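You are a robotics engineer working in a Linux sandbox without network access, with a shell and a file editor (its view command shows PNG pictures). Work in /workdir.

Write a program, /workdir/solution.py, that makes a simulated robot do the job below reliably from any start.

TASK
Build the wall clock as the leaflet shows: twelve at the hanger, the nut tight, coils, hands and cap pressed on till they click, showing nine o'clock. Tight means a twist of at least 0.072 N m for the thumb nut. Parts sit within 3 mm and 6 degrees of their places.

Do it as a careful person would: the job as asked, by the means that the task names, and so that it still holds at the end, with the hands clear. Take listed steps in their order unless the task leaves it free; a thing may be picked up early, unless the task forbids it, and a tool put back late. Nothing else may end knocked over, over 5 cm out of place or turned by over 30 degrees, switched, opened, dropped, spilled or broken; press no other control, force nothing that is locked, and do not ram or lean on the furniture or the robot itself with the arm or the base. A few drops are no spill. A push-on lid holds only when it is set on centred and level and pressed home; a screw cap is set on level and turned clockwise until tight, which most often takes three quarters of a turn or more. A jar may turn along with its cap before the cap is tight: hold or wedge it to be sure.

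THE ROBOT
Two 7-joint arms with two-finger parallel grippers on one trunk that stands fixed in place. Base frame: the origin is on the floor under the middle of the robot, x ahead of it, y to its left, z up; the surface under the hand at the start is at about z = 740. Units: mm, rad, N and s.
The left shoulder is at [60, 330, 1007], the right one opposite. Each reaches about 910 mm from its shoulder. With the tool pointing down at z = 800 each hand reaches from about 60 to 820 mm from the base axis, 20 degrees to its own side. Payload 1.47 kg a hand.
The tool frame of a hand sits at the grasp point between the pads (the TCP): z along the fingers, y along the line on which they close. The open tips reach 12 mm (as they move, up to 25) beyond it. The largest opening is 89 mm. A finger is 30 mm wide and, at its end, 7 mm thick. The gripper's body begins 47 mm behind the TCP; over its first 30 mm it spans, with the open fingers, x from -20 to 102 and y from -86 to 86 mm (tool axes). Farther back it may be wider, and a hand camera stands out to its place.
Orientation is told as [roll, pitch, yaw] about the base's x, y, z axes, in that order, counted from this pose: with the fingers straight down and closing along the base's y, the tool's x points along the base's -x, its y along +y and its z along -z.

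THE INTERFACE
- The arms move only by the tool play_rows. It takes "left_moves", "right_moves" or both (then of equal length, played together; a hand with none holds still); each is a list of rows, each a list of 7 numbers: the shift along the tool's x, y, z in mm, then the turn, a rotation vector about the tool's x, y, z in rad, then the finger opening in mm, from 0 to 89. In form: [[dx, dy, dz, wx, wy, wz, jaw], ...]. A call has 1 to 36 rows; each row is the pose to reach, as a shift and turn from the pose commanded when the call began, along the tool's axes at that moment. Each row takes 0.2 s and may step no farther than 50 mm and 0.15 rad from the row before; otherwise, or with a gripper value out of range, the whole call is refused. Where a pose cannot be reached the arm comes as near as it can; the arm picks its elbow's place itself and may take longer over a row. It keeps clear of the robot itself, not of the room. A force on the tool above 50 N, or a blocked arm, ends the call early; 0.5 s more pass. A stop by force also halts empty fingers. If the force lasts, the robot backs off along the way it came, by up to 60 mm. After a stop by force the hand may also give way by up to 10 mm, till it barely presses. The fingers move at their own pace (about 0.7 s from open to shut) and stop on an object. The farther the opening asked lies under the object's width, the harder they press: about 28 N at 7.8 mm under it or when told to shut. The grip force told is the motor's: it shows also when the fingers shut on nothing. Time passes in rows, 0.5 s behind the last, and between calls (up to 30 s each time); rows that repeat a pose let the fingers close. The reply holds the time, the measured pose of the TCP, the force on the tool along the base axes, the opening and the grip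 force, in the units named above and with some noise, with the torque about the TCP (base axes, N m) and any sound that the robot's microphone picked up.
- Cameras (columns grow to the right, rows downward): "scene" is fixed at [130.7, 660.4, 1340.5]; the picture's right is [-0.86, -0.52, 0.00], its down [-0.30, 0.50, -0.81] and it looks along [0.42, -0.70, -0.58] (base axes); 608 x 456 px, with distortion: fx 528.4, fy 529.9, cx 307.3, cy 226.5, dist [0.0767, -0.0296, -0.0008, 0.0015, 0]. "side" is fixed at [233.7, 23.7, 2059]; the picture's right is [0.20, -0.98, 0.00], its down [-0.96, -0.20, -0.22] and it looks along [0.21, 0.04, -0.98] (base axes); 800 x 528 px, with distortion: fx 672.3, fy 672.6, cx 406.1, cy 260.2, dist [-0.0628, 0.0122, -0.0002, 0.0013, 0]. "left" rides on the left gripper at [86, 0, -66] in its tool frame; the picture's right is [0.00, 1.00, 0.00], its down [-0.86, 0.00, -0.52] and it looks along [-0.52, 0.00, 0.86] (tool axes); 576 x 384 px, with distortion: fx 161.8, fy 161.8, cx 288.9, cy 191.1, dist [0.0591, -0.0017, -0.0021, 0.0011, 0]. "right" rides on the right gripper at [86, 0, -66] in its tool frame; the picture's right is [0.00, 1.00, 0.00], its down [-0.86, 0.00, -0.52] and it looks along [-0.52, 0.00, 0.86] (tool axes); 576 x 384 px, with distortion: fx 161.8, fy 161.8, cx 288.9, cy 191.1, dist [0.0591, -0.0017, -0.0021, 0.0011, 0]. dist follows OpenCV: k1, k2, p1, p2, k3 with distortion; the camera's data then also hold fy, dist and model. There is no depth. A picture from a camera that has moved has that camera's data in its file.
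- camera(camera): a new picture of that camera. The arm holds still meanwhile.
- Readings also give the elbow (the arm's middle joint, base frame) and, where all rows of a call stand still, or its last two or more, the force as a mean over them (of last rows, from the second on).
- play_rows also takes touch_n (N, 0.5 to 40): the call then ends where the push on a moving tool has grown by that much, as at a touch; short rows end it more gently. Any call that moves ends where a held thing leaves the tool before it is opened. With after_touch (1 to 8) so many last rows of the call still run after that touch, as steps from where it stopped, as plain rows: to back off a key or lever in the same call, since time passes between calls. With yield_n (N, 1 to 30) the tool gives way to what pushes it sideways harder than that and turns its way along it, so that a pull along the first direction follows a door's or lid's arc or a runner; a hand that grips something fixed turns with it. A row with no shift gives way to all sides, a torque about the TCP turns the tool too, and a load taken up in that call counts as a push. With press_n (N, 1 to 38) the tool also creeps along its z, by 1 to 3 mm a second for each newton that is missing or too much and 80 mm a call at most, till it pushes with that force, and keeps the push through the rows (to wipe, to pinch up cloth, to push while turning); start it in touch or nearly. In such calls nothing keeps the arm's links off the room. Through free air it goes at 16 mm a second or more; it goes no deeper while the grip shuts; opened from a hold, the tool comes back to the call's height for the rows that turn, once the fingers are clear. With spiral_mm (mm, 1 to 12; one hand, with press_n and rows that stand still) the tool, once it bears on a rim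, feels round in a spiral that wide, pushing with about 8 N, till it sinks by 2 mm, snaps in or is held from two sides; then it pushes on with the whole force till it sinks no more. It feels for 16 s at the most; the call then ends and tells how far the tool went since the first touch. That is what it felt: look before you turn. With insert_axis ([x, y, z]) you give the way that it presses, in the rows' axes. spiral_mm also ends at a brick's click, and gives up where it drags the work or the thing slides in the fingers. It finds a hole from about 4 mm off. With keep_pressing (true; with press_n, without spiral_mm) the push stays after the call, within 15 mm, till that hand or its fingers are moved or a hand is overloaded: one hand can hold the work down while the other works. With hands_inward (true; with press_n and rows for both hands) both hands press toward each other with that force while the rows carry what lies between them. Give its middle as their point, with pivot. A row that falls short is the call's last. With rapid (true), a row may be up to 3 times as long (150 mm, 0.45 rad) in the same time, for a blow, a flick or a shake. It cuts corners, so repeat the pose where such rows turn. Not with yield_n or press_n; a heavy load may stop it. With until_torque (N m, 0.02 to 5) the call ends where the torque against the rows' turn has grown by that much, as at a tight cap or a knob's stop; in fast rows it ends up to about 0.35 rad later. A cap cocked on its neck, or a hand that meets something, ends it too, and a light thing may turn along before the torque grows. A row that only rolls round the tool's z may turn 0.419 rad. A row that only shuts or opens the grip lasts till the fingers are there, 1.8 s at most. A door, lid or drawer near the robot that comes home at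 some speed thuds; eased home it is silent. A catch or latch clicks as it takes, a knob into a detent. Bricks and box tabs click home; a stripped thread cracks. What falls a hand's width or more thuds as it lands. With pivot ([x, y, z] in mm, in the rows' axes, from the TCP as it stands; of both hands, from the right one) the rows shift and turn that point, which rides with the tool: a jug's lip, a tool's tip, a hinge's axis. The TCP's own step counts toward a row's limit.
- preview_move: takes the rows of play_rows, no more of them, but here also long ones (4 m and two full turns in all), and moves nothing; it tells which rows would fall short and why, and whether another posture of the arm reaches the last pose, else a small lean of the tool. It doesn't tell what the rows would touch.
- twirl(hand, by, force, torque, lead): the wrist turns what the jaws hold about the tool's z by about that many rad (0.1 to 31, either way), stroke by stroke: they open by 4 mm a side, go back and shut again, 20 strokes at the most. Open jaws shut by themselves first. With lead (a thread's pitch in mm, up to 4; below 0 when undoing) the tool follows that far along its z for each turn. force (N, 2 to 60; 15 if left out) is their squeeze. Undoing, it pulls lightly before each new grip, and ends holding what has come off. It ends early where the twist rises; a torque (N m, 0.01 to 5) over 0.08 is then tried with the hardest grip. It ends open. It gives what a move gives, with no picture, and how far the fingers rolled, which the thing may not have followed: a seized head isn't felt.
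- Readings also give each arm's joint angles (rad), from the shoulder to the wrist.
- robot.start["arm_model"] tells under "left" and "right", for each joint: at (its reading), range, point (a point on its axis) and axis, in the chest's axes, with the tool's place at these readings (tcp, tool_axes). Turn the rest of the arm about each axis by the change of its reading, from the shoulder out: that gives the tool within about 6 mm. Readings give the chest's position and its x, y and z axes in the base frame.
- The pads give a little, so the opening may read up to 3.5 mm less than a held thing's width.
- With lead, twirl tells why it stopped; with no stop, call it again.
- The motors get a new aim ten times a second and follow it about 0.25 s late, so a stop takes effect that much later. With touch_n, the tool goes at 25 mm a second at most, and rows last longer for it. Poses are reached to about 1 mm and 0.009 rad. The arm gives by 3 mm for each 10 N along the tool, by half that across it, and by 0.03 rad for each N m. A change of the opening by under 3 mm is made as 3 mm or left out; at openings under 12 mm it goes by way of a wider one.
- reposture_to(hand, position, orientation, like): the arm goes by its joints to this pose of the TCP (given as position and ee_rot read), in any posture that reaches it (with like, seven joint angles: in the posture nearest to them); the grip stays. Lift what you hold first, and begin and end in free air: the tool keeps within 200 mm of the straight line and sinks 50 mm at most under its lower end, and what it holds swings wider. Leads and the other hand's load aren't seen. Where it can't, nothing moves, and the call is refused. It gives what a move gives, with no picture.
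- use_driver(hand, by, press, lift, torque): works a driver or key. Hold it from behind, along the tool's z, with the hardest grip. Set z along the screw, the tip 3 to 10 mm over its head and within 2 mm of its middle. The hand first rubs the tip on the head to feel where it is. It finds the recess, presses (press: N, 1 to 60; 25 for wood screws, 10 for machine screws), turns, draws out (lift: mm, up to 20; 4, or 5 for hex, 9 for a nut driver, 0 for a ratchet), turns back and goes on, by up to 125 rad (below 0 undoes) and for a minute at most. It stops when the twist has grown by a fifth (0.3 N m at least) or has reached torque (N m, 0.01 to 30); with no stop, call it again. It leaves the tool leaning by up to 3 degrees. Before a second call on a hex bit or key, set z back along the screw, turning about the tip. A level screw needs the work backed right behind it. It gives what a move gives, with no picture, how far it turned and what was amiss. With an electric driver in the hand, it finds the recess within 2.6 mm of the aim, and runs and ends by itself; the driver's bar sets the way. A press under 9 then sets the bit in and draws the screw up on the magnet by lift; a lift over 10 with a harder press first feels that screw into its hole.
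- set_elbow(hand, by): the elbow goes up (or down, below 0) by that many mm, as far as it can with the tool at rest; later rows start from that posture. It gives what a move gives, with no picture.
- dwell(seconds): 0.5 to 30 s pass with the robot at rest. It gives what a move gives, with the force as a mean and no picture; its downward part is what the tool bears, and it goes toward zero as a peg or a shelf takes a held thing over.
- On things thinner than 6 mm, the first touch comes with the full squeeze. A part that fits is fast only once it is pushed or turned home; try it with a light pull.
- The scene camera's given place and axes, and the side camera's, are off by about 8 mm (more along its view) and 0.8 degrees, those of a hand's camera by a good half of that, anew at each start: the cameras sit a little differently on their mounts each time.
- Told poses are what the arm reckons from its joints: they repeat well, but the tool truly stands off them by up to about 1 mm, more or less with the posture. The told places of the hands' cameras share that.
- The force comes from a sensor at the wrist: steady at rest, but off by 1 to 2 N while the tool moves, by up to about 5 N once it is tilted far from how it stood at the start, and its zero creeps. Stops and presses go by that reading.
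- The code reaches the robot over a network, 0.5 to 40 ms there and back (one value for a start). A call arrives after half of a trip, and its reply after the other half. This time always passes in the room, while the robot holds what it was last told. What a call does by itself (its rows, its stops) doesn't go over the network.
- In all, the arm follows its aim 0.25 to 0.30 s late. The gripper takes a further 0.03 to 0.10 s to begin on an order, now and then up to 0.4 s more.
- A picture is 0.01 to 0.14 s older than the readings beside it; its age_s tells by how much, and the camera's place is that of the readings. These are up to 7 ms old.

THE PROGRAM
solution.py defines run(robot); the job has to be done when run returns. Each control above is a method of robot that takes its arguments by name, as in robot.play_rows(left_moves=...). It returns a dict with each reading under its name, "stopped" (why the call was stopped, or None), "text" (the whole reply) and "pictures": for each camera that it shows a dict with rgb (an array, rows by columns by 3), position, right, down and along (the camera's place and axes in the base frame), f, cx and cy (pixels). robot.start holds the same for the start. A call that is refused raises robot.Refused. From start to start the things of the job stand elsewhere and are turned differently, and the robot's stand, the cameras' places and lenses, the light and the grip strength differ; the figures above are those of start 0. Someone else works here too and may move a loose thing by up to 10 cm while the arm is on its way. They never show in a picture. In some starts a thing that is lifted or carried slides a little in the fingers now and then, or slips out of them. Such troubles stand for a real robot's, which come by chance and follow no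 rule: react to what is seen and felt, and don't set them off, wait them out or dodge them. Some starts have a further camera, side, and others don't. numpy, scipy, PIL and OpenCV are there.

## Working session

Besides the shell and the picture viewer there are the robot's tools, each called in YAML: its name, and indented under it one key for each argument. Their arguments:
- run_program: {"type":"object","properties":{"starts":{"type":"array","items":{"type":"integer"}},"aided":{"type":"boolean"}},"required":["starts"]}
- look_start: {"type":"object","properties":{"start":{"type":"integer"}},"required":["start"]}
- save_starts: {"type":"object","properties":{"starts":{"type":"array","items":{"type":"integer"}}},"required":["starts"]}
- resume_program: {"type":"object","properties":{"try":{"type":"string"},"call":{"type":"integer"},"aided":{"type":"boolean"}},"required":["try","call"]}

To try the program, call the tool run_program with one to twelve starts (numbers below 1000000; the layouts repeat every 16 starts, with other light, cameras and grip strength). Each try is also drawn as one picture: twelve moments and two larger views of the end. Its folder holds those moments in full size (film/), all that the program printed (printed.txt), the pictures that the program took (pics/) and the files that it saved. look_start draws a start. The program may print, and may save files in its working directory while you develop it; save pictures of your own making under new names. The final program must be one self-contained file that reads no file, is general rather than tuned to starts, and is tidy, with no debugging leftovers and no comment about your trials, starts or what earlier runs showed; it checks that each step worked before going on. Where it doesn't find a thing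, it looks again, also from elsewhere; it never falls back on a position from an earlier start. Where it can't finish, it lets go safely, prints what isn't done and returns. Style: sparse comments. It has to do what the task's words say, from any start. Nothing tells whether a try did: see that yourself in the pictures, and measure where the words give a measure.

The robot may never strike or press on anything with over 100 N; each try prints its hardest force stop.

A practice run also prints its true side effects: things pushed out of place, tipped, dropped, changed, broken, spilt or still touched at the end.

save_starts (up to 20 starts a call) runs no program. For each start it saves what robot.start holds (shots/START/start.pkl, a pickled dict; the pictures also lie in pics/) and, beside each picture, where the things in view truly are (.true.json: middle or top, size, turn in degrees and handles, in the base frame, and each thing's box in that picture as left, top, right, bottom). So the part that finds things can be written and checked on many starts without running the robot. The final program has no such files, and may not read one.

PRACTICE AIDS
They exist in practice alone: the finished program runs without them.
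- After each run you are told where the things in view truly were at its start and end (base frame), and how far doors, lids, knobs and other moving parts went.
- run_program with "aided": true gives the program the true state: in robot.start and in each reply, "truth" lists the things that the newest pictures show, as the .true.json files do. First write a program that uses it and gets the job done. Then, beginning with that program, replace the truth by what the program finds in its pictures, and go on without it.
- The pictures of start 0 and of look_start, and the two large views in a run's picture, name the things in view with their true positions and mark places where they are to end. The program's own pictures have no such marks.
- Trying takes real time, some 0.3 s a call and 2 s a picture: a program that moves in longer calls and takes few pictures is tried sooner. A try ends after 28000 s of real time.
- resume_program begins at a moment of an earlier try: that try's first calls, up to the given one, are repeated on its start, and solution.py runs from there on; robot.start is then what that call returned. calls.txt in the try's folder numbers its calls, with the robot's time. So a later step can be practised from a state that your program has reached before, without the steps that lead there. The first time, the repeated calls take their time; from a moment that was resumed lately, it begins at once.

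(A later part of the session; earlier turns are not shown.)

```bash
cd /workdir; cat p6_bench.py; cat x5.py; cat x3.py
```

```text
CASE_FLOOR, FACE_SEAT = 8.0, 24.0
CASE_PLACE, NEST_PLACE = vec(-35, 0, 0), vec(0, 195, 10)
STANDS = ([box((x - 5, x + 5), (143, 247), (0, 10), 50) for x in (-40, 40)] + [Tube(76, 0, CASE_FLOOR, at=CASE_PLACE[:2])]
          + [Tube(7, 0, high, at=(x, side * y)) for x, y, high in ((-100.5, 51.5, 17), (7, 71.5, 17), (57, 17, 26)) for side in (1, -1)]
          + [Tube(3, 0, 5, at=(-105, -245))])
BACKDROP = [box((0, 500), (-700, 700), (-100, 700), 999)]
SIDE_WALL = [box((-700, 700), (-900, -610), (-20, 900), 999)]


@lru_cache(64)
def hand_points(jaw, closed, spare):
    """Points on the gripper in its tool frame, and the room that each needs."""
    half, tip = jaw / 2, tip_depth(closed)
    blocks = [((-15, 15), (half, half + 7 + spare), (tip - 11, tip), 5, 1.0),
              ((-15, 15), (half, half + 14), (tip - 40, tip - 13), 10, 2 + spare / 2),
              ((-18, 18), (half, half + 25), (-47, tip - 40), 15, 6),
              ((-20, 20), (0, 86), (-77, -47), 15, 8),
              ((35, 102), (0, 30), (-85, -47), 17, 8),
              ((0, 0), (0, 0), (-250, -100), 38, 50)]
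    rows = []
    for *spans, gap, need in blocks:
        ticks = [np.linspace(low, high, 1 + math.ceil((high - low) / gap)) for low, high in spans]
        rows += [(x, side * y, z, need) for x in ticks[0] for y in ticks[1] for z in ticks[2] for side in (1, -1)]
    rows = np.array(rows)
    return rows[:, :3], rows[:, 3]


class Bench:
    """What is known to stand on the table."""

    def __init__(self):
        self.board = self.case = self.face = self.movement = None
        self.movement_in = self.face_on = False
        self.spots, self.snags = [], []

    def level_at(self, points):
        on_board = self.board.distance(points * vec(1, 1, 0) + (BOARD_TOP - 6) * UP) < 0
        inside = FACE_SEAT + 4 if self.face_on else CASE_FLOOR
        return np.where(apart(points, self.case.p) < 78, BOARD_TOP + inside, np.where(on_board, BOARD_TOP, TABLE))

    def surroundings(self):
        board = self.board
        leaflet = Body("leaflet", board.world(vec(182, 0, -12)), board.axes @ spin([0, rad(28), 0]), BACKDROP)
        return [Body("stands", board.p, board.axes, STANDS + SIDE_WALL), leaflet]

    def big_things(self):
        return [thing for thing in (self.case, self.face, self.movement) if thing]

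    def screens(self, place):
        """What may hide a part at this place from a camera."""
        return [self.board] + [thing for thing in (self.case, self.face) if apart(thing.p, place) < 130]

    def peaks(self):
        return np.vstack([np.zeros((0, 3))] + [thing.skin() for thing in self.big_things()])

    def other_spots(self, body):
        return [spot for spot in self.spots if not body or body.distance(spot.p + np.outer((4, 16, 28), UP)).min() > 7]

    def support(self, points, things=None):
        """The distance from each point to the table, the board and what is fixed there, and to these things."""
        room = points[:, 2] - TABLE
        for body in (self.board, *self.surroundings()):
            room = np.minimum(room, body.distance(points))
        for body in (self.case, self.face) if things is None else things:
            near = np.linalg.norm(points - body.p, axis=-1) < (80 if body.kind == "spot" else 170)
            if near.any():
                room[near] = np.minimum(room[near], body.distance(points[near]))
        return room

    def room(self, points, without=None):
        parts = [spot for spot in self.other_spots(without) if min(spot.unlike.values()) < 2.4]
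        return self.support(points, [thing for thing in self.big_things() if thing is not without] + parts)

    def hand_fits(self, p, axes, jaw, closed, spare, without=None, margin=0.0):
        if any(np.linalg.norm(p - place) < 5 and abs(axes[:, 1] @ closing) > 0.8 for place, closing in self.snags):
            return False
        points, needs = hand_points(jaw, closed, spare)
        points, needs = p + points @ axes.T, needs + margin
        return bool((points[:, 2] - self.level_at(points) >= needs).all() and (self.room(points, without) >= needs).all())

    def arm_fits(self, arm, p, axes):
        q = arm.chain.posture(p, axes) if -axes[2, 2] > math.cos(rad(STEEPEST[arm.side])) else None
        if q is None or arm.chain.posture(p + 45 * UP, axes) is None or any(np.abs(q - bad).max() < 0.35 for bad in arm.balked):
            return False
        joints = arm.chain.forward(q)[0]
        links = joints[4] + np.linspace(0, 1, 4)[:, None] * (joints[3] - joints[4])
        return self.room(links).min() > 68

    def vantage(self, arm, target, azimuth, farther=1.0):
        """A pose whose camera looks at the target from that side, as low and near as the room allows."""
        sight = spin([0, rad(-10), 0]) @ LENS_AXES[:, 2]
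        choices = [tool_axes(azimuth + rad(turn), rad(tilt)) for turn in range(0, 360, 15) for tilt in (-25, -12, 0, 15, 30)]
        for slant, distance in ((48, 105), (38, 125), (45, 160), (22, 135), (25, 175), (40, 220), (10, 200)):
            way = leaning(azimuth, rad(slant))[:, 2]
            for axes in sorted(choices, key=lambda axes: axes @ sight @ way):
                if axes @ sight @ way > -math.cos(rad(27)):
                    break
                p = target + farther * distance * way - axes @ LENS_PLACE
                if self.hand_fits(p - 10 * UP, axes, 89, arm.jaw, 4, margin=8) and self.arm_fits(arm, p, axes):
                    return p, axes
        return None

    def stages(self, arms, size):
        """Free places where a part can be laid down and taken again, the best first."""
        local = vec(*[(x, y, 0) for x in range(-230, 111, 15) for y in range(-280, 101, 15)])
        rim = np.minimum(140 - np.abs(local[:, 0]), 280 - np.abs(local[:, 1]))
        places = self.board.world(local)
        places[:, 2] = self.level_at(places)
        things = self.big_things() + self.surroundings() + self.spots
        free = np.min([apart(places, self.case.p) - 90] + [body.distance(places + 3 * UP) for body in things], 0)
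        reach = np.array([apart(places, arm.shoulder) for arm in arms])
        usable = (np.minimum(free, np.abs(rim)) > size + 4) & (reach.min(0) > 330) & (reach.max(0) < 690)
        merit = (np.minimum(free, size + 35) + np.minimum(np.abs(rim), size + 20) - 15 * (rim < 0)
                 - 0.4 * np.maximum(reach.max(0) - 640, 0) - 0.03 * apart(places, arms[-1].p))
        chosen = []
        for place in places[usable][np.argsort(-merit[usable])]:
            if all(apart(place, other) > 28 for other in chosen):
                chosen.append(place)
        return chosen[:8]


# The width between the pads, the point of the part that lies between them, and how far the tips reach below it.
GRIPS = {"movement": (8.0, vec(0, 0, 23.5), 5.5), "coil": (21.0, vec(0, 0, 4), 1.0), "nut": (21.6, vec(0, 0, 3.8), 2.0),
         "hour": (13.8, vec(0, 0, 3.4), 1.4), "minute": (11.8, vec(0, 0, 3.4), 1.0), "cap": (12.8, vec(0, 0, 5), 3.4)}
BOX_GRIP, EDGE_GRIP = (55.5, vec(-8, 0, 7.5), 3.0), (6.5, vec(0, 0, 3.2), 3.0)
# Where there is no room for those: the coil's pearl, and a clock hand's pointer.
SLIM_GRIPS = {"coil": [(9.0, vec(0, 0, 11.9), 2.0)], "hour": [(4.6, vec(21, 0, 1.7), 0.5)],
              "minute": [(4.5, vec(along, 0, 1.7), 0.5) for along in (21, 35)]}
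LAY_AXES = np.array([tool_axes(0, rad(tilt)) for tilt in range(-30, 71, 5)])


def on_edge(body):
    return body.kind in POINTING and abs(body.axes[2, 1]) > 0.85


def grip_of(body):
    """The movement is taken by its bushing and a clock hand across its hub, unless they have fallen over."""
    if body.kind == "movement" and body.tilt > rad(45):
        return BOX_GRIP
    return EDGE_GRIP if on_edge(body) else GRIPS[body.kind]


class Grasp:
    def __init__(self, body, axes, across, depth, spare, grip=None):
        self.width, self.point, _ = grip or grip_of(body)
        self.body, self.axes, self.spare, self.jaw = body, axes, spare, self.width + 6 + 1.5 * spare
        self.p = body.world(self.point) - axes @ vec(across, 0, tip_depth(self.width) - depth)
        self.held = body.within(self.p, axes)

    def fits(self, bench):
        clear = self.held.distance(hand_points(self.jaw, self.width, 0)[0]).min() > 0.8
        return clear and bench.hand_fits(self.p, self.axes, self.jaw, self.width, self.spare, self.body)


def tool_for(held, goal):
    """The tool's pose that brings the held part to the goal's."""
    tool = goal.axes @ held.axes.T
    return goal.p - tool @ held.p, tool


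def closing_lines(body):
    flat = [heading(rad(angle)) for angle in range(0, 180, 15)]
    if grip_of(body) is BOX_GRIP:
        lines = list(body.axes.T[:2])
    elif body.kind in POINTING:
        lines = [body.axes[:, 1 + on_edge(body)]]
        if 0.15 < abs(lines[0][2]) < 0.55:
            lines.append(unit(lines[0] * vec(1, 1, 0)))
    elif body.tilt < LEVEL or body.tilt > math.pi - LEVEL:
        lines = flat
    else:
        lines = [spin(body.axes[:, 2] * rad(turn)) @ unit(np.cross(body.axes[:, 2], UP)) for turn in (0, 20, -20, 40, -40)]
        lines += flat[::2] if body.kind == "cap" else []
    return lines + [-one for one in lines]


def pitched(closing, tilt):
    down = unit(closing * closing[2] - UP)
    return np.c_[np.cross(closing, down), closing, down] @ spin([0, tilt, 0])


def lay_costs(arm, held, width):
    """For each way to hold the tool: how badly the part would be laid down, and how far it would fall."""
    ups = LAY_AXES[:, 2]
    corners = vec(*itertools.product((15, -15), (width / 2 + 13, -width / 2 - 13), [tip_depth(width)]))
    lean, slant = np.degrees(np.arccos(np.clip([ups @ held.axes[:, 2], -ups[:, 2]], -1, 1)))
    fall = np.maximum((held.skin() @ ups.T).min(0) - (corners @ ups.T).min(0) + 1.2, 0)
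    too_far = np.maximum(fall - (4 if held.kind == "cap" else 8), 0)
    if held.kind in POINTING:
        rising = ups @ held.axes[:, 0]
        lean = np.where(rising < -0.9, 70 + lean / 4, lean + 90 * (rising > 0.7))
    return lean + 30 * (lean > 35) + 1.5 * fall + 20 * too_far + 0.1 * slant + 999 * (slant > STEEPEST[arm.side]), fall


def plan_fitting(bench, arm, body, goals):
    """An upright grasp with which the arm can take the part and bring it to one of the goals."""
    if body.tilt > LEVEL:
        return None
    outward, pointing = bearing(body.p - arm.shoulder), 3 * (body.kind in POINTING)
    choices = [pitched(closing, 0) for closing in closing_lines(body)]
    choices.sort(key=lambda axes: abs(wrap(bearing(axes[:, 0]) - outward)) - pointing * axes[:, 0] @ body.axes[:, 0])
    choices = [axes for axes in choices if bench.arm_fits(arm, Grasp(body, axes, 0, 2, 1).p, axes)]
    acrosses = {"nut": (0,), "coil": (8.5, -8.5)}.get(body.kind, (0, 7.5, -7.5))
    for spare, across, axes in itertools.product((4, 1), acrosses, choices):
        squared = Body(body.kind, body.p, spin(UP * bearing(axes[:, 0]))) if body.kind in ROUND else body
        grasp = Grasp(squared, axes, across, grip_of(body)[2], spare)
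        if grasp.fits(bench) and seat_for(bench, arm, grasp.held, goals, body):
            return grasp
    return None


def seat_for(bench, arm, held, goals, without=None):
    """Of the poses in which the part may end, the one that is handiest for the arm."""
    poses = [(*tool_for(held, goal), goal) for goal in goals]
    poses.sort(key=lambda pose: abs(wrap(bearing(pose[1][:, 0]) - bearing(pose[0] - arm.shoulder))))
    width = GRIPS[held.kind][0]
    for p, axes, goal in poses:
        if bench.hand_fits(p, axes, width + 6, width, 0, without, -0.5) and bench.arm_fits(arm, p, axes):
            return goal
    return None


def plan_ferry(bench, arms, body):
    """The arm and grasp that take the part up so that it can be laid down as upright as possible."""
    options, lines, usual = [], closing_lines(body), grip_of(body)
    ways = [(0, usual, line) for line in lines] + [(40, grip, line) for grip in SLIM_GRIPS.get(body.kind, ()) for line in lines]
    if body.kind in POINTING and not on_edge(body):
        ways += [(40, usual, spin(body.axes[:, 2] * rad(turn)) @ line) for line in lines for turn in (25, -25, 50, -50, 90)]
    for (dearer, grip, closing), tilt in itertools.product(ways, (0, 15, -15, 30, -30, 45, 60, 70)):
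        axes, askew = pitched(closing, rad(tilt)), math.degrees(math.asin(abs(closing[2])))
        able = [arm for arm in arms if askew < 45 and bench.arm_fits(arm, Grasp(body, axes, 0, -2, 1, grip).p, axes)]
        for arm, across, depth in itertools.product(able, (0, 4, -4, 7, -7, 10, -10, 11.5, -11.5), (-1, 0.5, 2, 3.5, 5, 7, 9)):
            grasp = Grasp(body, axes, across, depth, 1, grip)
            cost = dearer + lay_costs(arm, grasp.held, grasp.width)[0].min() + 0.15 * abs(tilt) + 0.4 * askew + 0.3 * abs(across)
            cost += 5 * (arm.side == "right") - depth + 5 * max(0, 3.5 - min(depth, 15 - abs(across)))
            options += [(cost + more, arm, axes, across, depth, spare, grip) for spare, more in ((4, 0), (1, 8), (-1.5, 60))]
    for _, arm, *choice in sorted(options, key=lambda option: option[0]):
        grasp = Grasp(body, *choice)
        if grasp.fits(bench):
            return arm, grasp
    return None


def toppling(body):
    """The way that the hub of a clock hand on its tip has to go, so that the hand then falls right side up."""
    if body.kind not in POINTING or body.axes[2, 0] > -0.7:
        return 0 * UP
    length = np.linalg.norm(body.skin() - body.p, axis=1).max()
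    return length * (body.axes[:, 0] + 0.68 * unit(body.axes[:, 2] * vec(-1, -1, 0)) + 0.73 * UP)


def plan_laying(bench, arm, stages):
    """The tool's pose that lays the held part on a free place."""
    held, width = arm.held, arm.held_width
    costs, falls = lay_costs(arm, held, width)
    for k in np.argsort(costs):
        for stage, turn in itertools.product(stages, (0, 30, -30, 60, -60, 90, -90, 120, -120, 150, -150)):
            axes = spin(UP * (bearing(stage - arm.shoulder) + rad(turn))) @ LAY_AXES[k]
            p = stage - axes @ held.middle
            p[2] = stage[2] + falls[k] - (held.skin() @ axes[2]).min()
            ends = p, p + toppling(held.riding(p, axes))
            if all(bench.hand_fits(end, axes, width + 10, width, 1) and bench.arm_fits(arm, end, axes) for end in ends):
                return p, axes
    return None


def plan_feeling(bench, arms, cap):
    """The arm, and the poses in which its shut finger tips would touch the ground under the cap and beside it."""
    level = bench.level_at(cap.middle)
    under = vec(*cap.middle[:2], level + tip_depth(4))
    for arm, turn, side in itertools.product(arms, (0, 45, -45, 90, -90, 135, -135), (1, -1)):
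        axes = tool_axes(bearing(under - arm.shoulder) + rad(turn))
        beside = under + 26 * side * axes[:, 1]
        if (bench.level_at(beside + grid(12, 6)) == level).all() and all(
                bench.hand_fits(p, axes, 4, 4, 2, cap) and bench.arm_fits(arm, p, axes) for p in (under + 10 * UP, beside + 1.5 * UP)):
            return arm, (under, beside), axes
    return None


def plan_rolling(bench, arms, body):
    """The arm, and the line along which its finger tips roll the round cap, or tip a clock hand's hub, onto its foot."""
    if not on_edge(body) and (body.kind != "cap" or body.tilt < LEVEL):
        return None
    way, length = unit(body.axes[:, 2] * vec(-1, -1, 0)), 6.3 * body.tilt
    centre = body.middle if body.kind == "cap" else body.world(3.2 * UP)
    level = bench.level_at(centre)
    track = vec(*centre[:2], level + 12) + np.linspace(0, length + 8, 6)[:, None] * way
    if (bench.level_at(track[:, None] + grid(3, 3)) != level).any() or bench.room(track, body).min() < 7:
        return None
    if body.kind == "cap":
        ends = [vec(*centre[:2], level + 9.6) + share * length * way for share in (-0.5, 1.5)]
    else:
        ends = [centre + 5.5 * unit(body.axes[:, 0] * vec(1, 1, 0)) + 4.3 * UP - behind * way for behind in (21, 6)]
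    line = np.linspace(*ends, 17) + tip_depth(4) * UP
    for arm, side in itertools.product(arms, (1, -1)):
        axes = tool_axes(bearing(side * way))
        if all(bench.hand_fits(p, axes, 4, 4, 1, body) and bench.arm_fits(arm, p, axes) for p in line[::4]):
            return arm, line, axes
    return None


def plan_pinch(bench, arm, goal):
    """A pinch on the face's rim that the arm can make where the face lies and where it is to go."""
    face = bench.face
    for angle, side in itertools.product((90, 70, 110, 45, 135, -90, -70, -110, -45, -135, 180, 0), (1, -1)):
        outward = face.axes @ heading(rad(angle))
        axes = np.c_[side * np.cross(outward, face.axes[:, 2]), -side * outward, -face.axes[:, 2]]
        p = face.p + 76 * outward + (5.2 + tip_depth(8)) * face.axes[:, 2]
        poses = (p, axes), tool_for(face.within(p, axes), goal)
        if all(bench.hand_fits(*pose, 26, 8, 1, face) and bench.arm_fits(arm, *pose) for pose in poses):
            return p, axes
    raise Trouble("the fingers can't get at the face")


def run(robot):
    arm = Arm(robot, 'left'); peaks = np.zeros((0, 3))
    def truth(tag):
        r = robot.camera(camera='left')
        print(tag, [(t['name'][:4], t['centre'], t['yaw'], t['tilt']) for t in r['truth'] if t['name'] in ('hour hand', 'pink clock face')], arm.force, arm.width, arm.p.round(1))
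    hub = vec(608.6, 141.2, 789)
    axes = tool_axes(rad(64.5))
    p = hub + 16 * heading(rad(64.5)) + (tip_depth(14) + 1.0) * UP
    arm.travel(p + 24 * UP, axes, peaks, 26)
    arm.lower(p); arm.grip(0); truth('gripped')
    p0 = arm.aim.copy()
    for k in range(1, 8):
        R = spin(UP * rad(3.5 * k))
        arm.move(hub + R @ (p0 - hub), R @ axes, step=0.5, hold=2); truth('turn %d' % k)
        if np.linalg.norm(arm.force) > 20: break
    arm.grip(26); truth('open')


def run(robot):
    job = Job(robot)
    job.attempt(job.prepare)
    rng = np.random.default_rng(int(robot.start['left_position'][0] * 100))
    for k in range(6):
        kind = ('minute', 'hour', 'minute')[k % 3]
        for step in range(7):
            try:
                body = job.find(kind)
                if step == 0:
                    if k < 2 and body.tilt < LEVEL:
                        fake = Body(kind, body.p + 6.3 * UP, body.axes @ spin(vec(math.pi, 0, 0)))
                        _say('MESS flip'); job.shift(fake)
                    else:
                        arm, g = plan_ferry(job.bench, job.arms, body); job.take(arm, g)
                        p, axes = job.laying_pose(arm)
                        job.go(arm, p + 70 * UP, axes)
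                        if arm is job.left:
                            opts = [spin(arm.carried.axes[:, 0] * s * 1.3) @ axes for s in (1, -1)]
                            arm.move(axes=min(opts, key=lambda a: a[1, 2])); arm.lower(arm.aim - 22 * UP)
                        _say('MESS drop'); job.expect(job.release(arm, 20))
                elif body.tilt < LEVEL:
                    _say('RIGHTED in', step - 1); break
                else:
                    job.shift(body)
            except Trouble as t:
                print('Once more', t); job.recover()
    job.finish()
```

```bash
cd /workdir; ls runs | tail -12; grep -v '^ *$' runs/037*/printed.txt | cut -c1-260 | head -60; grep -n 'hour\|minute' p2_shapes.py p5_find.py | cut -c1-220; cat t3.py | head -60
```

```text
034_start6
034_start8
035_start22
035_start23
035_start24
035_start25
035_start26
035_start27
035_start28
035_start29
036_start26
037_start26
gripped [('pink', [608.0, 140.0, 782.0], -91.0, 0), ('hour', [613.0, 151.0, 793.0], -115.0, 0)] [0.8 1.9 0.1] 10.7 [615.9 156.6 814.7]
turn 1 [('pink', [607.0, 139.0, 782.0], -90.0, 0), ('hour', [612.0, 151.0, 793.0], -114.0, 0)] [ 0.2  1.8 -0.2] 10.7 [614.4 156.3 814.8]
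turn 2 [('pink', [607.0, 138.0, 782.0], -88.0, 0), ('hour', [612.0, 150.0, 793.0], -110.0, 0)] [ 0.5  2.9 -0.2] 5.7 [614.3 158.  814.4]
turn 3 [('pink', [607.0, 138.0, 782.0], -88.0, 0), ('hour', [611.0, 150.0, 793.0], -108.0, 0)] [ 1.5  3.  -0.2] 5.7 [613.3 158.1 814.6]
turn 4 [('pink', [607.0, 138.0, 782.0], -89.0, 0), ('hour', [610.0, 150.0, 793.0], -101.0, 0)] [ 0.2  2.4 -0.2] 5.7 [611.6 157.9 814.5]
turn 5 [('pink', [608.0, 138.0, 783.0], -89.0, 0), ('hour', [609.0, 150.0, 793.0], -98.0, 0)] [-0.3  3.5 -0.5] 5.7 [610.5 157.8 814.6]
turn 6 [('pink', [608.0, 138.0, 783.0], -89.0, 0), ('hour', [609.0, 150.0, 793.0], -94.0, 0)] [-0.2  3.4 -0.3] 5.7 [609.4 158.2 814.3]
turn 7 [('pink', [608.0, 138.0, 782.0], -89.0, 0), ('hour', [608.0, 150.0, 793.0], -91.0, 0)] [-1.2  4.4  0.3] 5.7 [608.5 158.4 814.5]
open [('pink', [608.0, 138.0, 782.0], -89.0, 0), ('hour', [608.0, 150.0, 792.0], -89.0, 0)] [ 0.1 -0.2 -0.1] 26.0 [608.4 158.4 814.5]
p2_shapes.py:156:    "hour": [Tube(6.8, 0, 6.3, 2.6), pointer(2.3, 24, 30.3, 3.2)],
p2_shapes.py:157:    "minute": [Tube(5.8, 0, 6.3, 1.7), pointer(2.25, 37, 45, 3.4)],
p2_shapes.py:163:MIDDLES = {"movement": vec(-8, 0, 8), "coil": vec(0, 0, 5), "nut": vec(0, 0, 4), "hour": vec(7, 0, 3),
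p2_shapes.py:164:           "minute": vec(14, 0, 3), "cap": vec(0, 0, 5)}
p2_shapes.py:165:POINTING = {"hour": math.pi / 2, "minute": 0.0}
p5_find.py:59:         "hour": (-0.6, -0.8, 0.55, -0.8), "minute": (-0.85, 0.08, 0.4, -0.85)}
p5_find.py:158:    """The pixels that are blue, for the hour hand, or else black."""
p5_find.py:162:    return np.uint8(warm < -0.45 if kind == "hour" else (light < ground - 0.55) & (abs(warm) < 0.45) & (green > -0.17))
import pickle, glob, re, sys, os, time
os.chdir('/workdir')
for _f in sorted(glob.glob('p[1-9]_*.py')): exec(compile(open(_f).read(),_f,'exec'))
np.set_printoptions(precision=2,suppress=True,linewidth=170)
DATA={2:'007_start2',**{s:f'008_start{s}' for s in (0,1,3,4,6,7,11,13,14,15)}}
def lv(run,n,mounts=None):
    r=pickle.load(open(f'runs/{run}/c{n:03d}.pkl','rb'))
    side=list(r['pictures'])[0]; p=r['pictures'][side]
    if side not in('left','right'): return None
    R=Rotation.from_euler('xyz',r[side+'_ee_rot']).as_matrix()@DOWN; t=np.array(r[side+'_position'])
    v=View(p,t,R,r[side+'_gripper_width'],mounts[side] if mounts else np.zeros(6)); v.truth=r.get('truth'); v.tag=r.get('tag'); v.side=side; v.n=n
    return v
def views(run,mounts=None,tag=None):
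    out=[]
    for l in open(f'runs/{run}/log.txt'):
        w=l.split()
        if w[1]=='camera' and w[2] in('left','right') and (tag is None or tag in l): out.append(lv(run,int(w[0]),mounts))
    return out
def group(vs):
    g={}
    for v in vs:
        if isinstance(v.tag,tuple): g.setdefault((v.tag[0],tuple(v.tag[1])),[]).append(v)
    return g
def montage(ims, cols, path='v/a.png'):
    h=max(i.shape[0] for i in ims); w=max(i.shape[1] for i in ims); rows=(len(ims)+cols-1)//cols
    o=np.zeros((rows*h,cols*w,3),np.uint8)
    for k,i in enumerate(ims): o[(k//cols)*h:(k//cols)*h+i.shape[0],(k%cols)*w:(k%cols)*w+i.shape[1]]=np.clip(i,0,255)
    cv2.imwrite(path,o[:,:,::-1])
def zoom(v,c,half,S,pts=(),gamma=1.0,text=None):
    u0,v0=np.clip(np.round(v.project(np.array(c,float))).astype(int),0,[576,384])-half
    pad=cv2.copyMakeBorder(v.rgb,200,200,200,200,0)
    im=np.clip(cv2.resize(pad[v0+200:v0+200+2*half,u0+200:u0+200+2*half],None,fx=S,fy=S,interpolation=cv2.INTER_CUBIC),0,255)
    im=(255*(im/255.)**gamma).astype(np.uint8)
    cols=[(255,0,0),(0,0,255),(255,0,255),(0,200,255),(255,255,0),(0,255,0)]
    for k,P in enumerate(pts):
        for uv in (v.project(np.array(P,float).reshape(-1,3))-[u0,v0]+0.5)*S-0.5: cv2.circle(im,tuple(np.round(uv).astype(int)),1,cols[k%6],-1)
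    if text: cv2.putText(im,str(text),(2,11),0,0.4,(255,255,0),1)
    return im
def elev(v,c,z0,z1,half,S,gamma=1.0):
    d=v.place-np.array([c[0],c[1],0]); d[2]=0; d=unit(d); e=np.cross(UP,d)
    a,b=np.meshgrid(np.arange(-half,half,1/S),np.arange(z1,z0,-1/S))
    uv=v.project(vec(c[0],c[1],0)+a[...,None]*e+b[...,None]*UP).astype(np.float32)
    im=(255*(np.clip(cv2.remap(v.rgb,uv[...,0],uv[...,1],cv2.INTER_CUBIC),0,255)/255)**gamma).astype(np.uint8)
    for z in range(z0,z1):
        if z%2==0:
            for y in range(-half+half%2,half,2): cv2.circle(im,(int((y+half)*S),int((z1-z)*S)),2 if (z%10==0 or y==0) else 1,(255,0,0) if z%10==0 else (0,0,255),-1)
    return im
MOUNTS=pickle.load(open('mounts.pkl','rb'))
KIND={'hour coil':'coil','thumb nut':'nut','pearl cap':'cap','hour hand':'hour','minute hand':'minute','clock movement':'movement'}
def true_body(t):
    k=KIND[t['name']]; yaw=rad(t['yaw'])+{'hour':math.pi,'minute':math.pi/2,'movement':math.pi/2}.get(k,0)
    off={'hour':12.5,'minute':20,'movement':-8}.get(k,0)
    return Body(k,vec(*t['centre'][:2],t['foot_top_z'][0])-off*heading(yaw),spin(UP*yaw))
def truth_of(vs,name,c):
    ts=[t for v in vs for t in v.truth if t['name']==name]
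    return min(ts,key=lambda t:np.linalg.norm(np.array(t['centre'])-c)) if ts else None
def ortho(v,b,z,xs,ys,S,gamma=0.7):
    x,y=np.meshgrid(np.arange(xs[0],xs[1],1/S),np.arange(ys[1],ys[0],-1/S))
    uv=v.project(b.world(np.stack([x,y,z+0*x],-1))).astype(np.float32)
    im=(255*(np.clip(cv2.remap(v.rgb,uv[...,0],uv[...,1],cv2.INTER_CUBIC),0,255)/255)**gamma).astype(np.uint8)
```

```bash
cd /workdir; cat dev2.py | head -80; cat devlog.py | head -70; cat ev.sh; grep -l held_as_seen s*.py
```

```text
import time as _time, traceback as _tb, functools as _ft
np.set_printoptions(precision=2, suppress=True, linewidth=200)
_G = {}
_KIND = {'coil': 'hour coil', 'nut': 'thumb nut', 'cap': 'pearl cap', 'hour': 'hour hand', 'minute': 'minute hand', 'movement': 'clock movement', 'dial': 'pink clock face', 'face': 'pink clock face', 'case': 'clock case', 'board': 'green work board'}
_CTR = {'coil': (0, 0, 8.2), 'nut': (0, 0, 4), 'cap': (0, 0, 5.7), 'hour': (12.5, 0, 3.5), 'minute': (20, 0, 3.5), 'movement': (-8, 0, 24.3), 'dial': (0, 0, 6.4), 'face': (0, 0, 6.4), 'case': (13, 0, 17), 'board': (0, 0, 5)}
_YAW = {'hour': 180, 'minute': 90, 'movement': 90, 'dial': 90, 'face': 90}
def _say(*a):
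    r = _G['r']; print('  #%d t%.0f' % (r.n, r.last.get('t', 0)), *a, flush=True); print('   >>>', *a, file=r.log, flush=True)
def _desc(b):
    if b is None: return 'None'
    s = '%s p%s yaw %.1f tilt %.0f sc %.2f' % (b.kind, b.p.round(1), math.degrees(b.yaw), math.degrees(b.tilt), b.score)
    ts = [t for t in _G['r'].truth.values() if t['name'] == _KIND.get(b.kind)]
    if ts:
        c = b.world(vec(*_CTR[b.kind])); t = min(ts, key=lambda t: np.linalg.norm(c - t['centre']))
        s += ' | err %s T%d' % ((c - t['centre']).round(1), t['tilt'])
        if b.kind in _YAW: s += ' dyaw %.1f' % wrap(math.degrees(b.yaw) - t['yaw'] - _YAW[b.kind], 360)
    return s
def _spy(owner, name, show, tag=True):
    f = owner[name] if isinstance(owner, dict) else getattr(owner, name)
    @_ft.wraps(f)
    def g(*a, **k):
        r = _G['r']; old = r.tag; t0 = _time.process_time()
        if tag: r.tag = (name, next((x if isinstance(x, str) else x.kind for x in a if isinstance(x, (str, Body))), ''), r.n)
        try: out = f(*a, **k)
        finally: r.tag = old
        if show:
            text = show(out, *a, **k)
            if text: _say(name, text, '[%.1fs]' % (_time.process_time() - t0))
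        return out
    if isinstance(owner, dict): owner[name] = g
    else: setattr(owner, name, g)
def _grasp(g): return 'None' if not g else 'az %.0f lean %.0f x_up %.2f pt %s jaw %.0f' % (math.degrees(bearing(g.axes[:, 0])), math.degrees(math.acos(-g.axes[2, 2] * .99999)), g.axes[2, 0], g.held.world(g.point).round(1), g.jaw)
def _state(j):
    _pickle.dump(dict(bench=_flat(j.bench), mounts={a.side: a.mount for a in (j.left, j.right)}), open('s%03d.pkl' % _G['r'].n, 'wb'))
def _flat(b):
    f = lambda x: None if x is None else (x.kind, x.p, x.axes, [f(s) for s in x.solids if isinstance(s, Body)])
    return dict(board=f(b.board), case=f(b.case), face=f(b.face), movement=f(b.movement), face_on=b.face_on, movement_in=b.movement_in, spots=[(s.p, 0, s.unlike) for s in b.spots])
_g = globals()
_spy(Job, 'overview', lambda o, j, *a: _state(j) or ' / '.join(_desc(b) for b in (j.bench.board, j.bench.case, j.bench.face, j.bench.movement)))
_spy(Job, 'prepare', lambda o, j: 'mounts %s %s' % (j.left.mount * [1, 1, 1, 100, 100, 100], j.right.mount * [1, 1, 1, 100, 100, 100]))
_spy(Job, 'survey', lambda o, j, **k: _state(j) or ' '.join('%s(%d,%d,%d|%.1f)' % (min(s.unlike, key=s.unlike.get), *s.p, min(s.unlike.values())) for s in j.bench.spots))
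_spy(Job, 'sight_face', lambda o, j, **k: _state(j) or _desc(j.bench.face))
_spy(Job, 'confirm', lambda o, j, b, l: '%s %.2f' % (b.kind, b.score), False)
_spy(Job, 'sight_case', lambda o, j: _state(j) or _desc(j.bench.case))
_spy(Job, 'sight_post', lambda o, j, *a: _state(j) or '%s clock %s' % (_desc(o[0]), _desc(j.bench.face)))
_spy(Job, 'examine', lambda o, j, k, p: _state(j) or '%s at %s -> %s' % (k, p.round(), _desc(o)))
_spy(_g, 'locate', lambda o, *a: _desc(o[0]), False)
_spy(Job, 'feel_cap', lambda o, j, ps: '%s <- tilt %.0f' % (_desc(o), math.degrees(ps[0].tilt)))
_spy(_g, 'on_post', lambda o, k, s, *a: '%s off %s' % (_desc(o), o and (o.p - s).round(1)), False)
_spy(_g, 'plan_fitting', lambda o, *a: _grasp(o), False)
_spy(_g, 'plan_ferry', lambda o, *a: '%s %s' % (o and o[0].side, _grasp(o and o[1])), False)
_spy(_g, 'plan_laying', lambda o, b, a, s: 'None' if o is None else '%s z_axis %s -> %s' % (o[0].round(1), o[1][:, 2], _desc(a.held.riding(*o))), False)
_spy(_g, 'held_as_seen', lambda o, b, v: 'expected %s seen %s' % (b.p.round(1), _desc(o)), False)
_spy(Job, 'seize', lambda o, j, a, *r: '%s width %.1f' % (a.side, a.width))
_spy(Job, 'hover', lambda o, j, *a: _state(j) or '%s' % o.round(1))
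_spy(Job, 'ease_in', lambda o, j, p, *a: 'off %s' % (j.left.p - p).round(1))
_spy(Job, 'push_home', lambda o, j, g: 'fastened %s' % j.left.fastened)
_spy(Job, 'screw_down', lambda o, j, g: 'fastened %s' % j.left.fastened)
_spy(Job, 'turn_in_place', lambda o, j, *a: 'done')
_spy(Job, 'roll', lambda o, j, c, a, l, x: '%s %s -> %s stopped %s' % (a.side, l[0].round(1), l[-1].round(1), a.stopped))
_spy(Job, 'recover', lambda o, j: 'done')
_spy(Job, 'fit_movement', lambda o, j: '%s %s' % (o, _desc(j.bench.movement)), False)
_spy(Arm, 'press', lambda o, a, f: '%s fastened %s foot %s F %s' % (f, a.fastened, a.held and a.carried.p.round(1), a.force), False)
_spy(Arm, 'lower', lambda o, a, p, *r, **k: (a.held or a.width < 6) and 'short %.2f foot %s F %s' % (o, a.held and a.carried.p.round(1), a.force), False)
_fit0 = fit
def fit(body, views, *a, **k):
    p0 = body.p.copy(); out = _fit0(body, views, *a, **k)
    if len(views) == 1: _say('  fit1', out.kind, 'shift', (out.p - p0).round(1), 'tool', (views[0].tool.T @ (out.p - p0)).round(1), 'sc %.2f' % out.score)
    return out
_run0 = run
def run(robot):
    _G['r'] = robot
    import builtins, sys
    keep = open('out.txt', 'w')
    def tee(*a, file=None, flush=False):
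        builtins.print(*a, file=file or keep, flush=True)
        if file is None and not str(a[0]).startswith('  #'): builtins.print('#%d' % robot.n, *a)
    _g['print'] = tee


import pickle as _pickle
_ARM_MODEL = {'left': {'at': [0.47176, -0.10681, 0.03508, 2.03174, 0.00401, 1.21632, -2.63597], 'range': [[-3.05433, 3.05433], [-2.02458, 2.05949], [-3.05433, 3.05433], [-0.05236, 3.15905], [-3.05433, 3.05433], [-1.65806, 3.10669], [-3.05433, 3.05433]], 'point': [[60.0, 330.0, 0.0], [60.0, 330.0, 0.0], [32.2, 344.2, 291.3], [77.8, 318.8, 296.9], [382.3, 150.0, 250.8], [382.3, 150.0, 250.8], [448.8, 113.2, 153.8]], 'axis': [[0.0, 0.0, -1.0], [0.4545, 0.8908, 0.0], [0.0949, -0.0484, -0.9943], [0.4853, 0.8743, 0.0037], [-0.8207, 0.454, 0.3469], [0.4841, 0.875, 0.0], [-0.0002, 0.0001, 1.0]], 'slides': [False, False, False, False, False, False, False], 'tcp': [448.8, 113.2, 4.0], 'tool_axes': [[-1.0, -0.0003, -0.0002], [-0.0003, 1.0, -0.0001], [0.0002, -0.0001, -1.0]]}, 'right': {'at': [1.71636, -0.81629, -1.17286, 2.0272, -0.73775, 1.52193, -2.4014], 'range': [[-3.05433, 3.05433], [-2.02458, 2.05949], [-3.05433, 3.05433], [-0.05236, 3.15905], [-3.05433, 3.05433], [-1.65806, 3.10669], [-3.05433, 3.05433]], 'point': [[60.0, -330.0, 0.0], [60.0, -330.0, 0.0], [91.0, -541.2, 200.7], [136.8, -520.4, 215.5], [426.7, -326.3, 256.2], [426.7, -326.3, 256.2], [482.8, -275.1, 159.2]], 'axis': [[0.0, 0.0, 1.0], [-0.9894, -0.1451, 0.0], [0.1057, -0.7209, 0.685], [-0.475, 0.5686, 0.6716], [0.7376, 0.6735, -0.0485], [-0.6743, 0.7385, -0.0002], [0.0003, 0.0001, -1.0]], 'slides': [False, False, False, False, False, False, False], 'tcp': [482.9, -275.1, 9.4], 'tool_axes': [[-1.0, 0.0001, -0.0003], [0.0001, 1.0, 0.0001], [0.0003, 0.0001, -1.0]]}}
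class _Log:
    def __init__(s, robot):
        s._r = robot; s.start = dict(robot.start); s.start.setdefault('arm_model', _ARM_MODEL); s.Refused = robot.Refused; s.n = 0; s.tag = None; s.last = robot.start; s.k = 0; s.log = open('log.txt', 'w'); s.truth = {}
    def __getattr__(s, name):
        f = getattr(s._r, name)
        def call(**kw):
            r = f(**kw); s.n += 1
            if r.get('truth'):
                names = {t['name'] for t in r['truth']}
                s.truth = {k: t for k, t in s.truth.items() if t['name'] not in names}
                s.truth.update({(t['name'], tuple(t['centre'])): t for t in r['truth']})
            if name == 'camera':
                s.k += 1
                _pickle.dump(dict(s.last, pictures=r['pictures'], truth=r.get('truth'), tag=s.tag), open('c%03d.pkl' % s.n, 'wb'))
                print(s.n, 'camera', kw['camera'], s.tag, file=s.log); return r
            if 'left_position' in r: s.last = r
            short = ' '.join('%s=%s' % (k.replace('_moves', ''), np.round(v, 2).tolist() if isinstance(v, (list, float)) and 'moves' not in k else v if 'moves' not in k else (len(v), [round(x, 2) for x in v[-1]])) for k, v in kw.items() if k != 'like')
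            std = ('t:', 'left_', 'right_', 'chest', 'left joints', 'right joints')
            extra = [l for l in r['text'].split('\n') if not l.split(':')[0].endswith(('position', 'rot', 'force', 'torque', 'width', 'angles', 'elbow', 'axes', 'z of', 'truth')) and not l.startswith('t:')]
            side = 'right' if ('right_moves' in kw or 'right' in (kw.get('hand'), kw.get('camera'))) else 'left'
            print(s.n, name, short, '->', r.get('t'), *[r.get(side + k) for k in ('_position', '_ee_rot', '_force', '_ft_torque', '_gripper_width', '_gripper_force')], extra, file=s.log, flush=True)
            return r
        return call
_run = run
def run(robot):
    _run(_Log(robot))
#!/bin/sh
# ev.sh RUN lo hi [pattern] [width]
awk -v lo=$2 -v hi=$3 '{if ($1 ~ /^#[0-9]+$/) n=substr($1,2)+0; if (n>=lo && n<=hi) print}' /workdir/runs/$1/out.txt | grep -E "${4:-.}" | sed -E 's/ \[[0-9.]+s\]$//; s/^ +//; s/ t[0-9]+ / /; s/\[ +/[/g; s/ +/ /g' | cut -c1-${5:-170}
s35.py
solution.py
```

```bash
cd /workdir; sed -n 1,269p p5_find.py
```

```text
class Plan:
    """A grid over the table onto which pictures are redrawn as seen from above."""

    def __init__(self, centre, yaw, xs, ys, cell, level):
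        x, y = np.meshgrid(np.arange(*xs, cell), np.arange(*ys, cell), indexing="ij")
        self.points = centre * vec(1, 1, 0) + np.stack([x, y, 0 * x], -1) @ spin(UP * yaw).T
        self.points[..., 2] = level(self.points)
        self.cell = cell

    def redraw(self, view, blockers=()):
        """Log colours, and a weight that is 0 where the view doesn't show the surface."""
        rays = view.place - self.points
        valid = view.sees(self.points) & (rays[..., 2] > 0.45 * np.linalg.norm(rays, axis=-1))
        for body in blockers:
            near = valid & (apart(self.points, body.p) < 260)
            climb = rays[near] / rays[near][:, 2:]
            valid[near] = np.min([body.distance(self.points[near] + rise * climb) for rise in range(0, 56, 5)], 0) > 4
        weight = valid * (rays[..., 2] / np.linalg.norm(rays, axis=-1)) ** 4 / np.linalg.norm(rays, axis=-1)
        return np.log(view.colours(self.points) + 12), weight

    def blend(self, views):
        drawn = [self.redraw(view) for view in views]
        total = sum(weight for _, weight in drawn)
        return sum(image * weight[..., None] for image, weight in drawn) / (total[..., None] + 1e-12), total > 0

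    def largest(self, mask, close=5):
        mask = cv2.morphologyEx(mask.astype(np.uint8), cv2.MORPH_CLOSE, np.ones((close, close)))
        count, labels, stats, _ = cv2.connectedComponentsWithStats(cv2.morphologyEx(mask, cv2.MORPH_OPEN, np.ones((3, 3))))
        return self.points[labels == 1 + stats[1:, 4].argmax()] if count > 1 else np.zeros((0, 3))


def tones(image):
    """Brightness, warmth and greenness of log colours."""
    red, green, blue = np.moveaxis(image, -1, 0)
    return np.stack([(red + green + blue) / 3, red - blue, green - (red + blue) / 2], -1).astype(np.float32)


def contrast(image, valid, cell, gains):
    """How far each cell's tones stand off the surface around it, those tones, and that surface's."""
    nearest = ndimage.distance_transform_edt(~valid, return_distances=False, return_indices=True)
    rough = cv2.GaussianBlur(image * valid[..., None], (0, 0), 8 / cell) / (
        cv2.GaussianBlur(valid.astype(np.float32), (0, 0), 8 / cell)[..., None] + 1e-9)
    filled = np.where(valid[..., None], image, rough[tuple(nearest)])
    coded = np.uint8(np.clip((filled - 2.4) * 78, 0, 255))
    ground = tones(cv2.medianBlur(coded, int(24 / cell) * 2 + 1) / 78 + 2.4)
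    seen = cv2.GaussianBlur(tones(filled), (0, 0), 0.7)
    gap = np.linalg.norm((seen - ground) * gains, axis=-1)
    for axis in (0, 1):
        stride, length = round(9 / cell), seen.shape[axis]
        stripe = np.median([np.take(seen, np.clip(np.arange(length) + k * stride, 0, length - 1), axis) for k in range(-7, 8)], 0)
        gap = np.minimum(gap, np.linalg.norm((seen - stripe) * gains, axis=-1) * 1.2)
    return gap, seen, ground


# Darkness, least warmth, contrast 5 to 10 mm out, and darkness of the middle.
LOOKS = {"coil": (-0.22, 0.3, 0.45, -0.05), "nut": (-0.48, 0.62, 0.56, -0.8), "cap": (-0.13, 0.17, 0.17, 0.05),
         "hour": (-0.6, -0.8, 0.55, -0.8), "minute": (-0.85, 0.08, 0.4, -0.85)}


class Spot(Body):
    """Something small that lies there, and how unlike each kind of part it looks."""

    def __init__(self, p, look=None):
        super().__init__("spot", p)
        self.unlike = {kind: 2.5 if look is None else np.linalg.norm(np.subtract(look, usual) / vec(0.15, 0.17, 0.1, 0.25))
                       for kind, usual in LOOKS.items()}


def find_spots(plan, views, blockers, least=0.14):
    """On the clock's face only colour counts, so that its numerals aren't taken for things."""
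    on_face = plan.points[..., 2] > LOOSE_TOP
    gains = np.where(on_face[..., None], vec(0, 1.2, 2.2), vec(1, 1.5, 2))
    total, stand, seen, offs = np.full(on_face.shape, 1e-12), 0, 0, 0
    for view in views:
        image, weight = plan.redraw(view, blockers)
        if not weight.any():
            continue
        gap, tone, ground = contrast(image, weight > 0, plan.cell, gains)
        weight = weight * cv2.erode(np.uint8(weight > 0), np.ones((3, 3)))
        total, stand = total + weight, stand + weight * np.minimum(gap, 0.6)
        seen, offs = seen + weight[..., None] * tone, offs + weight[..., None] * (tone - ground)
    stand, seen, offs = stand / total, seen / total[..., None], offs / total[..., None]
    smooth = cv2.GaussianBlur(stand, (0, 0), 4 / plan.cell)
    peaks = (smooth == ndimage.maximum_filter(smooth, int(11 / plan.cell) * 2 + 1)) & (smooth > least)
    spots = []
    for index in map(tuple, np.argwhere(peaks)):
        weight = stand ** 2 * (apart(plan.points, plan.points[index]) < 13)
        p = (plan.points * weight[..., None]).sum((0, 1)) / weight.sum()
        away = apart(plan.points, p)
        disc, ring = away < 8, (away > 5) & (away < 10)
        look = (np.percentile(offs[disc, 0], 25), np.percentile(seen[disc, 1], 20), np.median(stand[ring]),
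                np.median(offs[away < 3, 0]))
        spots.append(Spot(vec(*p[:2], plan.points[index][2] - 4), None if on_face[index] else look))
    return spots


def slide(body, views, shifts, others=()):
    """Moves the body by whichever shift lays its edges best on the pictures' and scores it."""
    total, count = np.zeros(len(shifts)), 1e-9
    for view in views:
        points, tangents = seen_edges(body, view, others)
        if len(points) > 3:
            every = 1 + len(points) // 150
            points, tangents = points[::every], tangents[::every]
            pixels, _, twice = view.edge_normals(points, tangents)
            rates = np.stack([view.project(points + axis) - view.project(points - axis) for axis in np.eye(3) / 2])
            found = sample(view.soft_tensor, pixels + np.tensordot(shifts, rates, 1))
            total += np.maximum(np.einsum("spk,pk->sp", found, np.float32(twice)), 0).sum(1)
            count += len(points)
    body.p, body.score = body.p + shifts[total.argmax()], total.max() / count
    return body


def best_of(bodies):
    return max(bodies, key=lambda body: body.score)


def grid(span, step, heights=(0,)):
    steps = np.arange(-span, span + 0.01, step)
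    return vec(*[(x, y, z) for x in steps for y in steps for z in heights if math.hypot(x, y) <= 1.1 * span])


def resting(kind, axes, centre, level):
    body = Body(kind, 0 * UP, axes)
    body.p = vec(*(centre - body.middle)[:2], level - body.skin()[:, 2].min())
    return body


def tipped_axes(tilts, around):
    return [leaning(towards, rad(tilt)) for tilt in tilts
            for towards in np.linspace(0, 2 * math.pi, 1 + int(around * math.sin(rad(tilt))), endpoint=False)]


def colour_cue(body, views):
    """Credit for a dark hole and a pale pearl wherever this pose would show them, a debit where they are missing."""
    def tone(view, points):
        return tones(np.log(view.colours(points) + 12))

    credit = 0.0
    for view in views:
        eye = unit(view.place - body.p)
        facing = -eye @ body.axes[:, 2]
        if body.kind in ("coil", "cap") and facing > 0.2 and view.sees(body.p):
            radii = (1.3, 7) if body.kind == "coil" else (0.6, 3.3)
            hole, ring = (np.median(tone(view, body.world(circle(0 * UP, r)[:, :3]))[:, 0]) for r in radii)
            credit += min(1, facing / 0.6) * np.clip((ring - hole - 0.12) / 0.3, -0.6, 1)
        pearl = body.world(11.9 * UP)
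        if body.kind == "coil" and facing < 0.2 and view.sees(pearl):
            patch = tone(view, np.vstack([circle(pearl, r, eye)[:, :3] for r in (1.5, 3)]))
            wood = tone(view, body.world(circle(8 * UP, 8)[:, :3]))
            credit += np.clip((np.median(wood[:, 1]) - np.percentile(patch[:, 1], 75) - 0.06) / 0.15, -1, 1)
    return 0.15 * credit / len(views)


def colour_mask(kind, view, around):
    """The pixels that are blue, for the hour hand, or else black."""
    tone = tones(np.log(view.rgb + 12))
    light, warm, green = np.moveaxis(tone, -1, 0)
    ground = np.percentile(sample(light, view.project(around)), 60)
    return np.uint8(warm < -0.45 if kind == "hour" else (light < ground - 0.55) & (abs(warm) < 0.45) & (green > -0.17))


def patch_at(mask, view, points):
    """The connected patch of the mask on which most of the points fall."""
    labels = cv2.connectedComponents(mask * view.open)[1]
    hit = sample(np.float32(labels), view.project(points).round()).astype(int)
    return labels == (np.bincount(hit[hit > 0]).argmax() if hit.any() else -1)


def main_line(cloud):
    return np.linalg.svd(cloud - cloud.mean(0), full_matrices=False)[2][0]


def hand_guesses(kind, centre, views):
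    """Carves the clock hand out of the space by the views, and lays the model along it either way round."""
    cells = centre + np.stack(np.meshgrid(*[np.arange(-48, 48, 1.5)] * 2, np.arange(-11, 45, 1.5)), -1)
    hits, misses = np.zeros((2, *cells.shape[:3]))
    for view in views:
        pixels = view.project(cells)
        shown = sample(view.open, pixels) > 0
        hit = sample(colour_mask(kind, view, centre + grid(30, 5)), pixels) > 0
        hits, misses = hits + (shown & hit), misses + (shown & ~hit)
    guesses = []
    for share in (9, 2.6):
        labels, _ = ndimage.label((hits >= 2) & (hits > share * misses), np.ones((3, 3, 3)))
        near = labels[(apart(cells, centre) < 14) & (labels > 0)]
        if len(near) < 20:
            continue
        cloud = cells[labels == np.bincount(near).argmax()]
        for along, skipped in itertools.product((main_line(cloud), -main_line(cloud)), (0, 45)):
            slim = cloud[cloud @ along >= np.percentile(cloud @ along, skipped)]
            way = main_line(slim) * np.sign(main_line(slim) @ along + 1e-9)
            hub = slim.mean(0) + way * (np.percentile((cloud - slim.mean(0)) @ way, 2) + 6)
            side = unit(np.cross(UP, way) + 1e-9)
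            for roll in (0, 25, -25, 60, -60, 90, -90, 140, -140, 180):
                axes = np.c_[way, side, np.cross(way, side)] @ spin(vec(rad(roll), 0, 0))
                guesses.append(Body(kind, hub - 1.7 * axes[:, 2], axes))
    return guesses


def box_guesses(centre, views):
    """Finds the movement's box, however it lies, then tries the shaft on it in every way that it could stand."""
    shifts = grid(17.5, 2.5, range(0, 37, 4))
    boxes = [slide(resting("box", axes @ spin(UP * rad(yaw)), centre, TABLE), views, shifts)
             for axes in tipped_axes((0, 12, 24, 36, 50, 70, 90), 22) for yaw in range(0, 90, 15)]
    boxes.sort(key=lambda body: -body.score)
    best = best_of(fit(body, views, (5, 4, 3, 2, 1.2)) for body in boxes[:20])
    alike = [best.axes @ spin(vec(flip, 0, 0)) @ spin(UP * quarter * math.pi / 2) for flip in (0, math.pi) for quarter in range(4)]
    return [Body("movement", best.p - axes @ MIDDLES["movement"], axes) for axes in alike]


def upright_guesses(kind, centre, bench, views):
    """Finds the hub or the shaft by itself, then turns the part about it."""
    core, others = SHAFT if kind == "movement" else SOLIDS[kind][:1], bench.screens(centre)
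    cores = [slide(Body(kind, vec(*place[:2], level), solids=core), views, grid(9, 1.3), others)
             for place in centre + grid(28, 14) for level in set(bench.level_at(place + grid(8, 8)))]
    p = fit(best_of(cores), views, (1.5, 1), SHIFTS[:2], others).p
    turned = [slide(Body(kind, p, spin(UP * rad(yaw))), views, grid(0, 1), others) for yaw in range(0, 360, 3)]
    return sorted(turned, key=lambda body: -body.score)[:2]


def settle(body, views, freedom, others):
    fit(body, views, (2.5, 1.8, 1.2), freedom, others)
    again = slide(body.copy(), views, grid(1.5, 0.5, (-1, -0.5, 0, 0.5, 1) if freedom[:, 2].any() else (0,)), others)
    return best_of(fit(one, views, (1.2, 0.8, 0.8), freedom, others) for one in (body, again))


def locate(kind, centre, bench, views):
    """Poses of such a part near centre, the one that the views bear out best first."""
    others, levels = bench.screens(centre), bench.level_at(centre + grid(14, 7))
    low, top = max(levels.min(), bench.level_at(centre) - 12), min(levels.max(), bench.level_at(centre) + 12)
    centre = vec(*centre[:2], top)
    if kind == "movement":
        guesses, shifts = upright_guesses(kind, centre, bench, views) + box_guesses(centre, views), grid(2, 1, (-1, 0, 1))
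    elif kind in POINTING:
        guesses = hand_guesses(kind, centre, views) + upright_guesses(kind, centre, bench, views)
        for body in guesses:
            body.p[2] -= np.clip(bench.support(body.skin()).min(), -4, 0)
        shifts = grid(6, 1.2, (-2, -1, 0, 1, 2))
    else:
        tilts = {"coil": (0, 20, 40, 90, 120, 140, 160), "nut": (0, 20, 40, 65, 90), "cap": (0, 180)}[kind]
        guesses = [resting(kind, axes, centre, top) for axes in tipped_axes(tilts, 15)]
        shifts = grid(9, 1.3, {low - top, *np.arange(0, low - top, -2.5)})
    for body in guesses:
        slide(body, views, shifts, others)
        body.score += colour_cue(body, views)
    guesses.sort(key=lambda body: -body.score)
    likely = guesses
    if kind in POINTING:
        likely = sorted((fit(body.copy(), views, (3, 2, 1.2), FREE, others) for body in guesses[:45]), key=lambda body: -body.score)
    fitted = [settle(body.copy(), views, SHIFTS if kind == "cap" else FREE, others) for body in likely[:6]]
    if kind == "cap":
        middle = best_of(fitted).middle
        fitted = [fit(Body(kind, middle - 5 * axes[:, 2], axes), views, (0.8, 0.8), SHIFTS, others)
                  for axes in tipped_axes(range(60, 181, 15), 20)]
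    fitted = [body for body in fitted if body.tilt > (1 + (kind in ROUND)) * LEVEL or body.p[2] > bench.level_at(body.middle) + 3]
    for guess in sorted(guesses, key=lambda body: body.tilt > 0.3)[:3 if kind in ("movement", *POINTING) else 1]:
        for level in set(bench.level_at(guess.middle + grid(3, 3))):
            flat = slide(Body(kind, vec(*guess.p[:2], level), spin(UP * guess.yaw)), views, grid(4, 0.8, (-0.4, 0.4, 1.2)), others)
            flat = settle(flat, views, UPRIGHT, others)
            flat.p[2], flat.score = level, flat.score + 0.025 - 0.05 * max(0, abs(flat.p[2] - level - 0.4) - 1.5)
            fitted.append(flat)
    for body in fitted:
        gap = bench.support(body.skin()).min()
        body.score += colour_cue(body, views) - max(0, 0.03 * (gap - 1.5), -0.06 * (gap + 1))
        body.p[2] -= np.clip(gap, -1.5, 0)
    return sorted(fitted, key=lambda body: -body.score)
```

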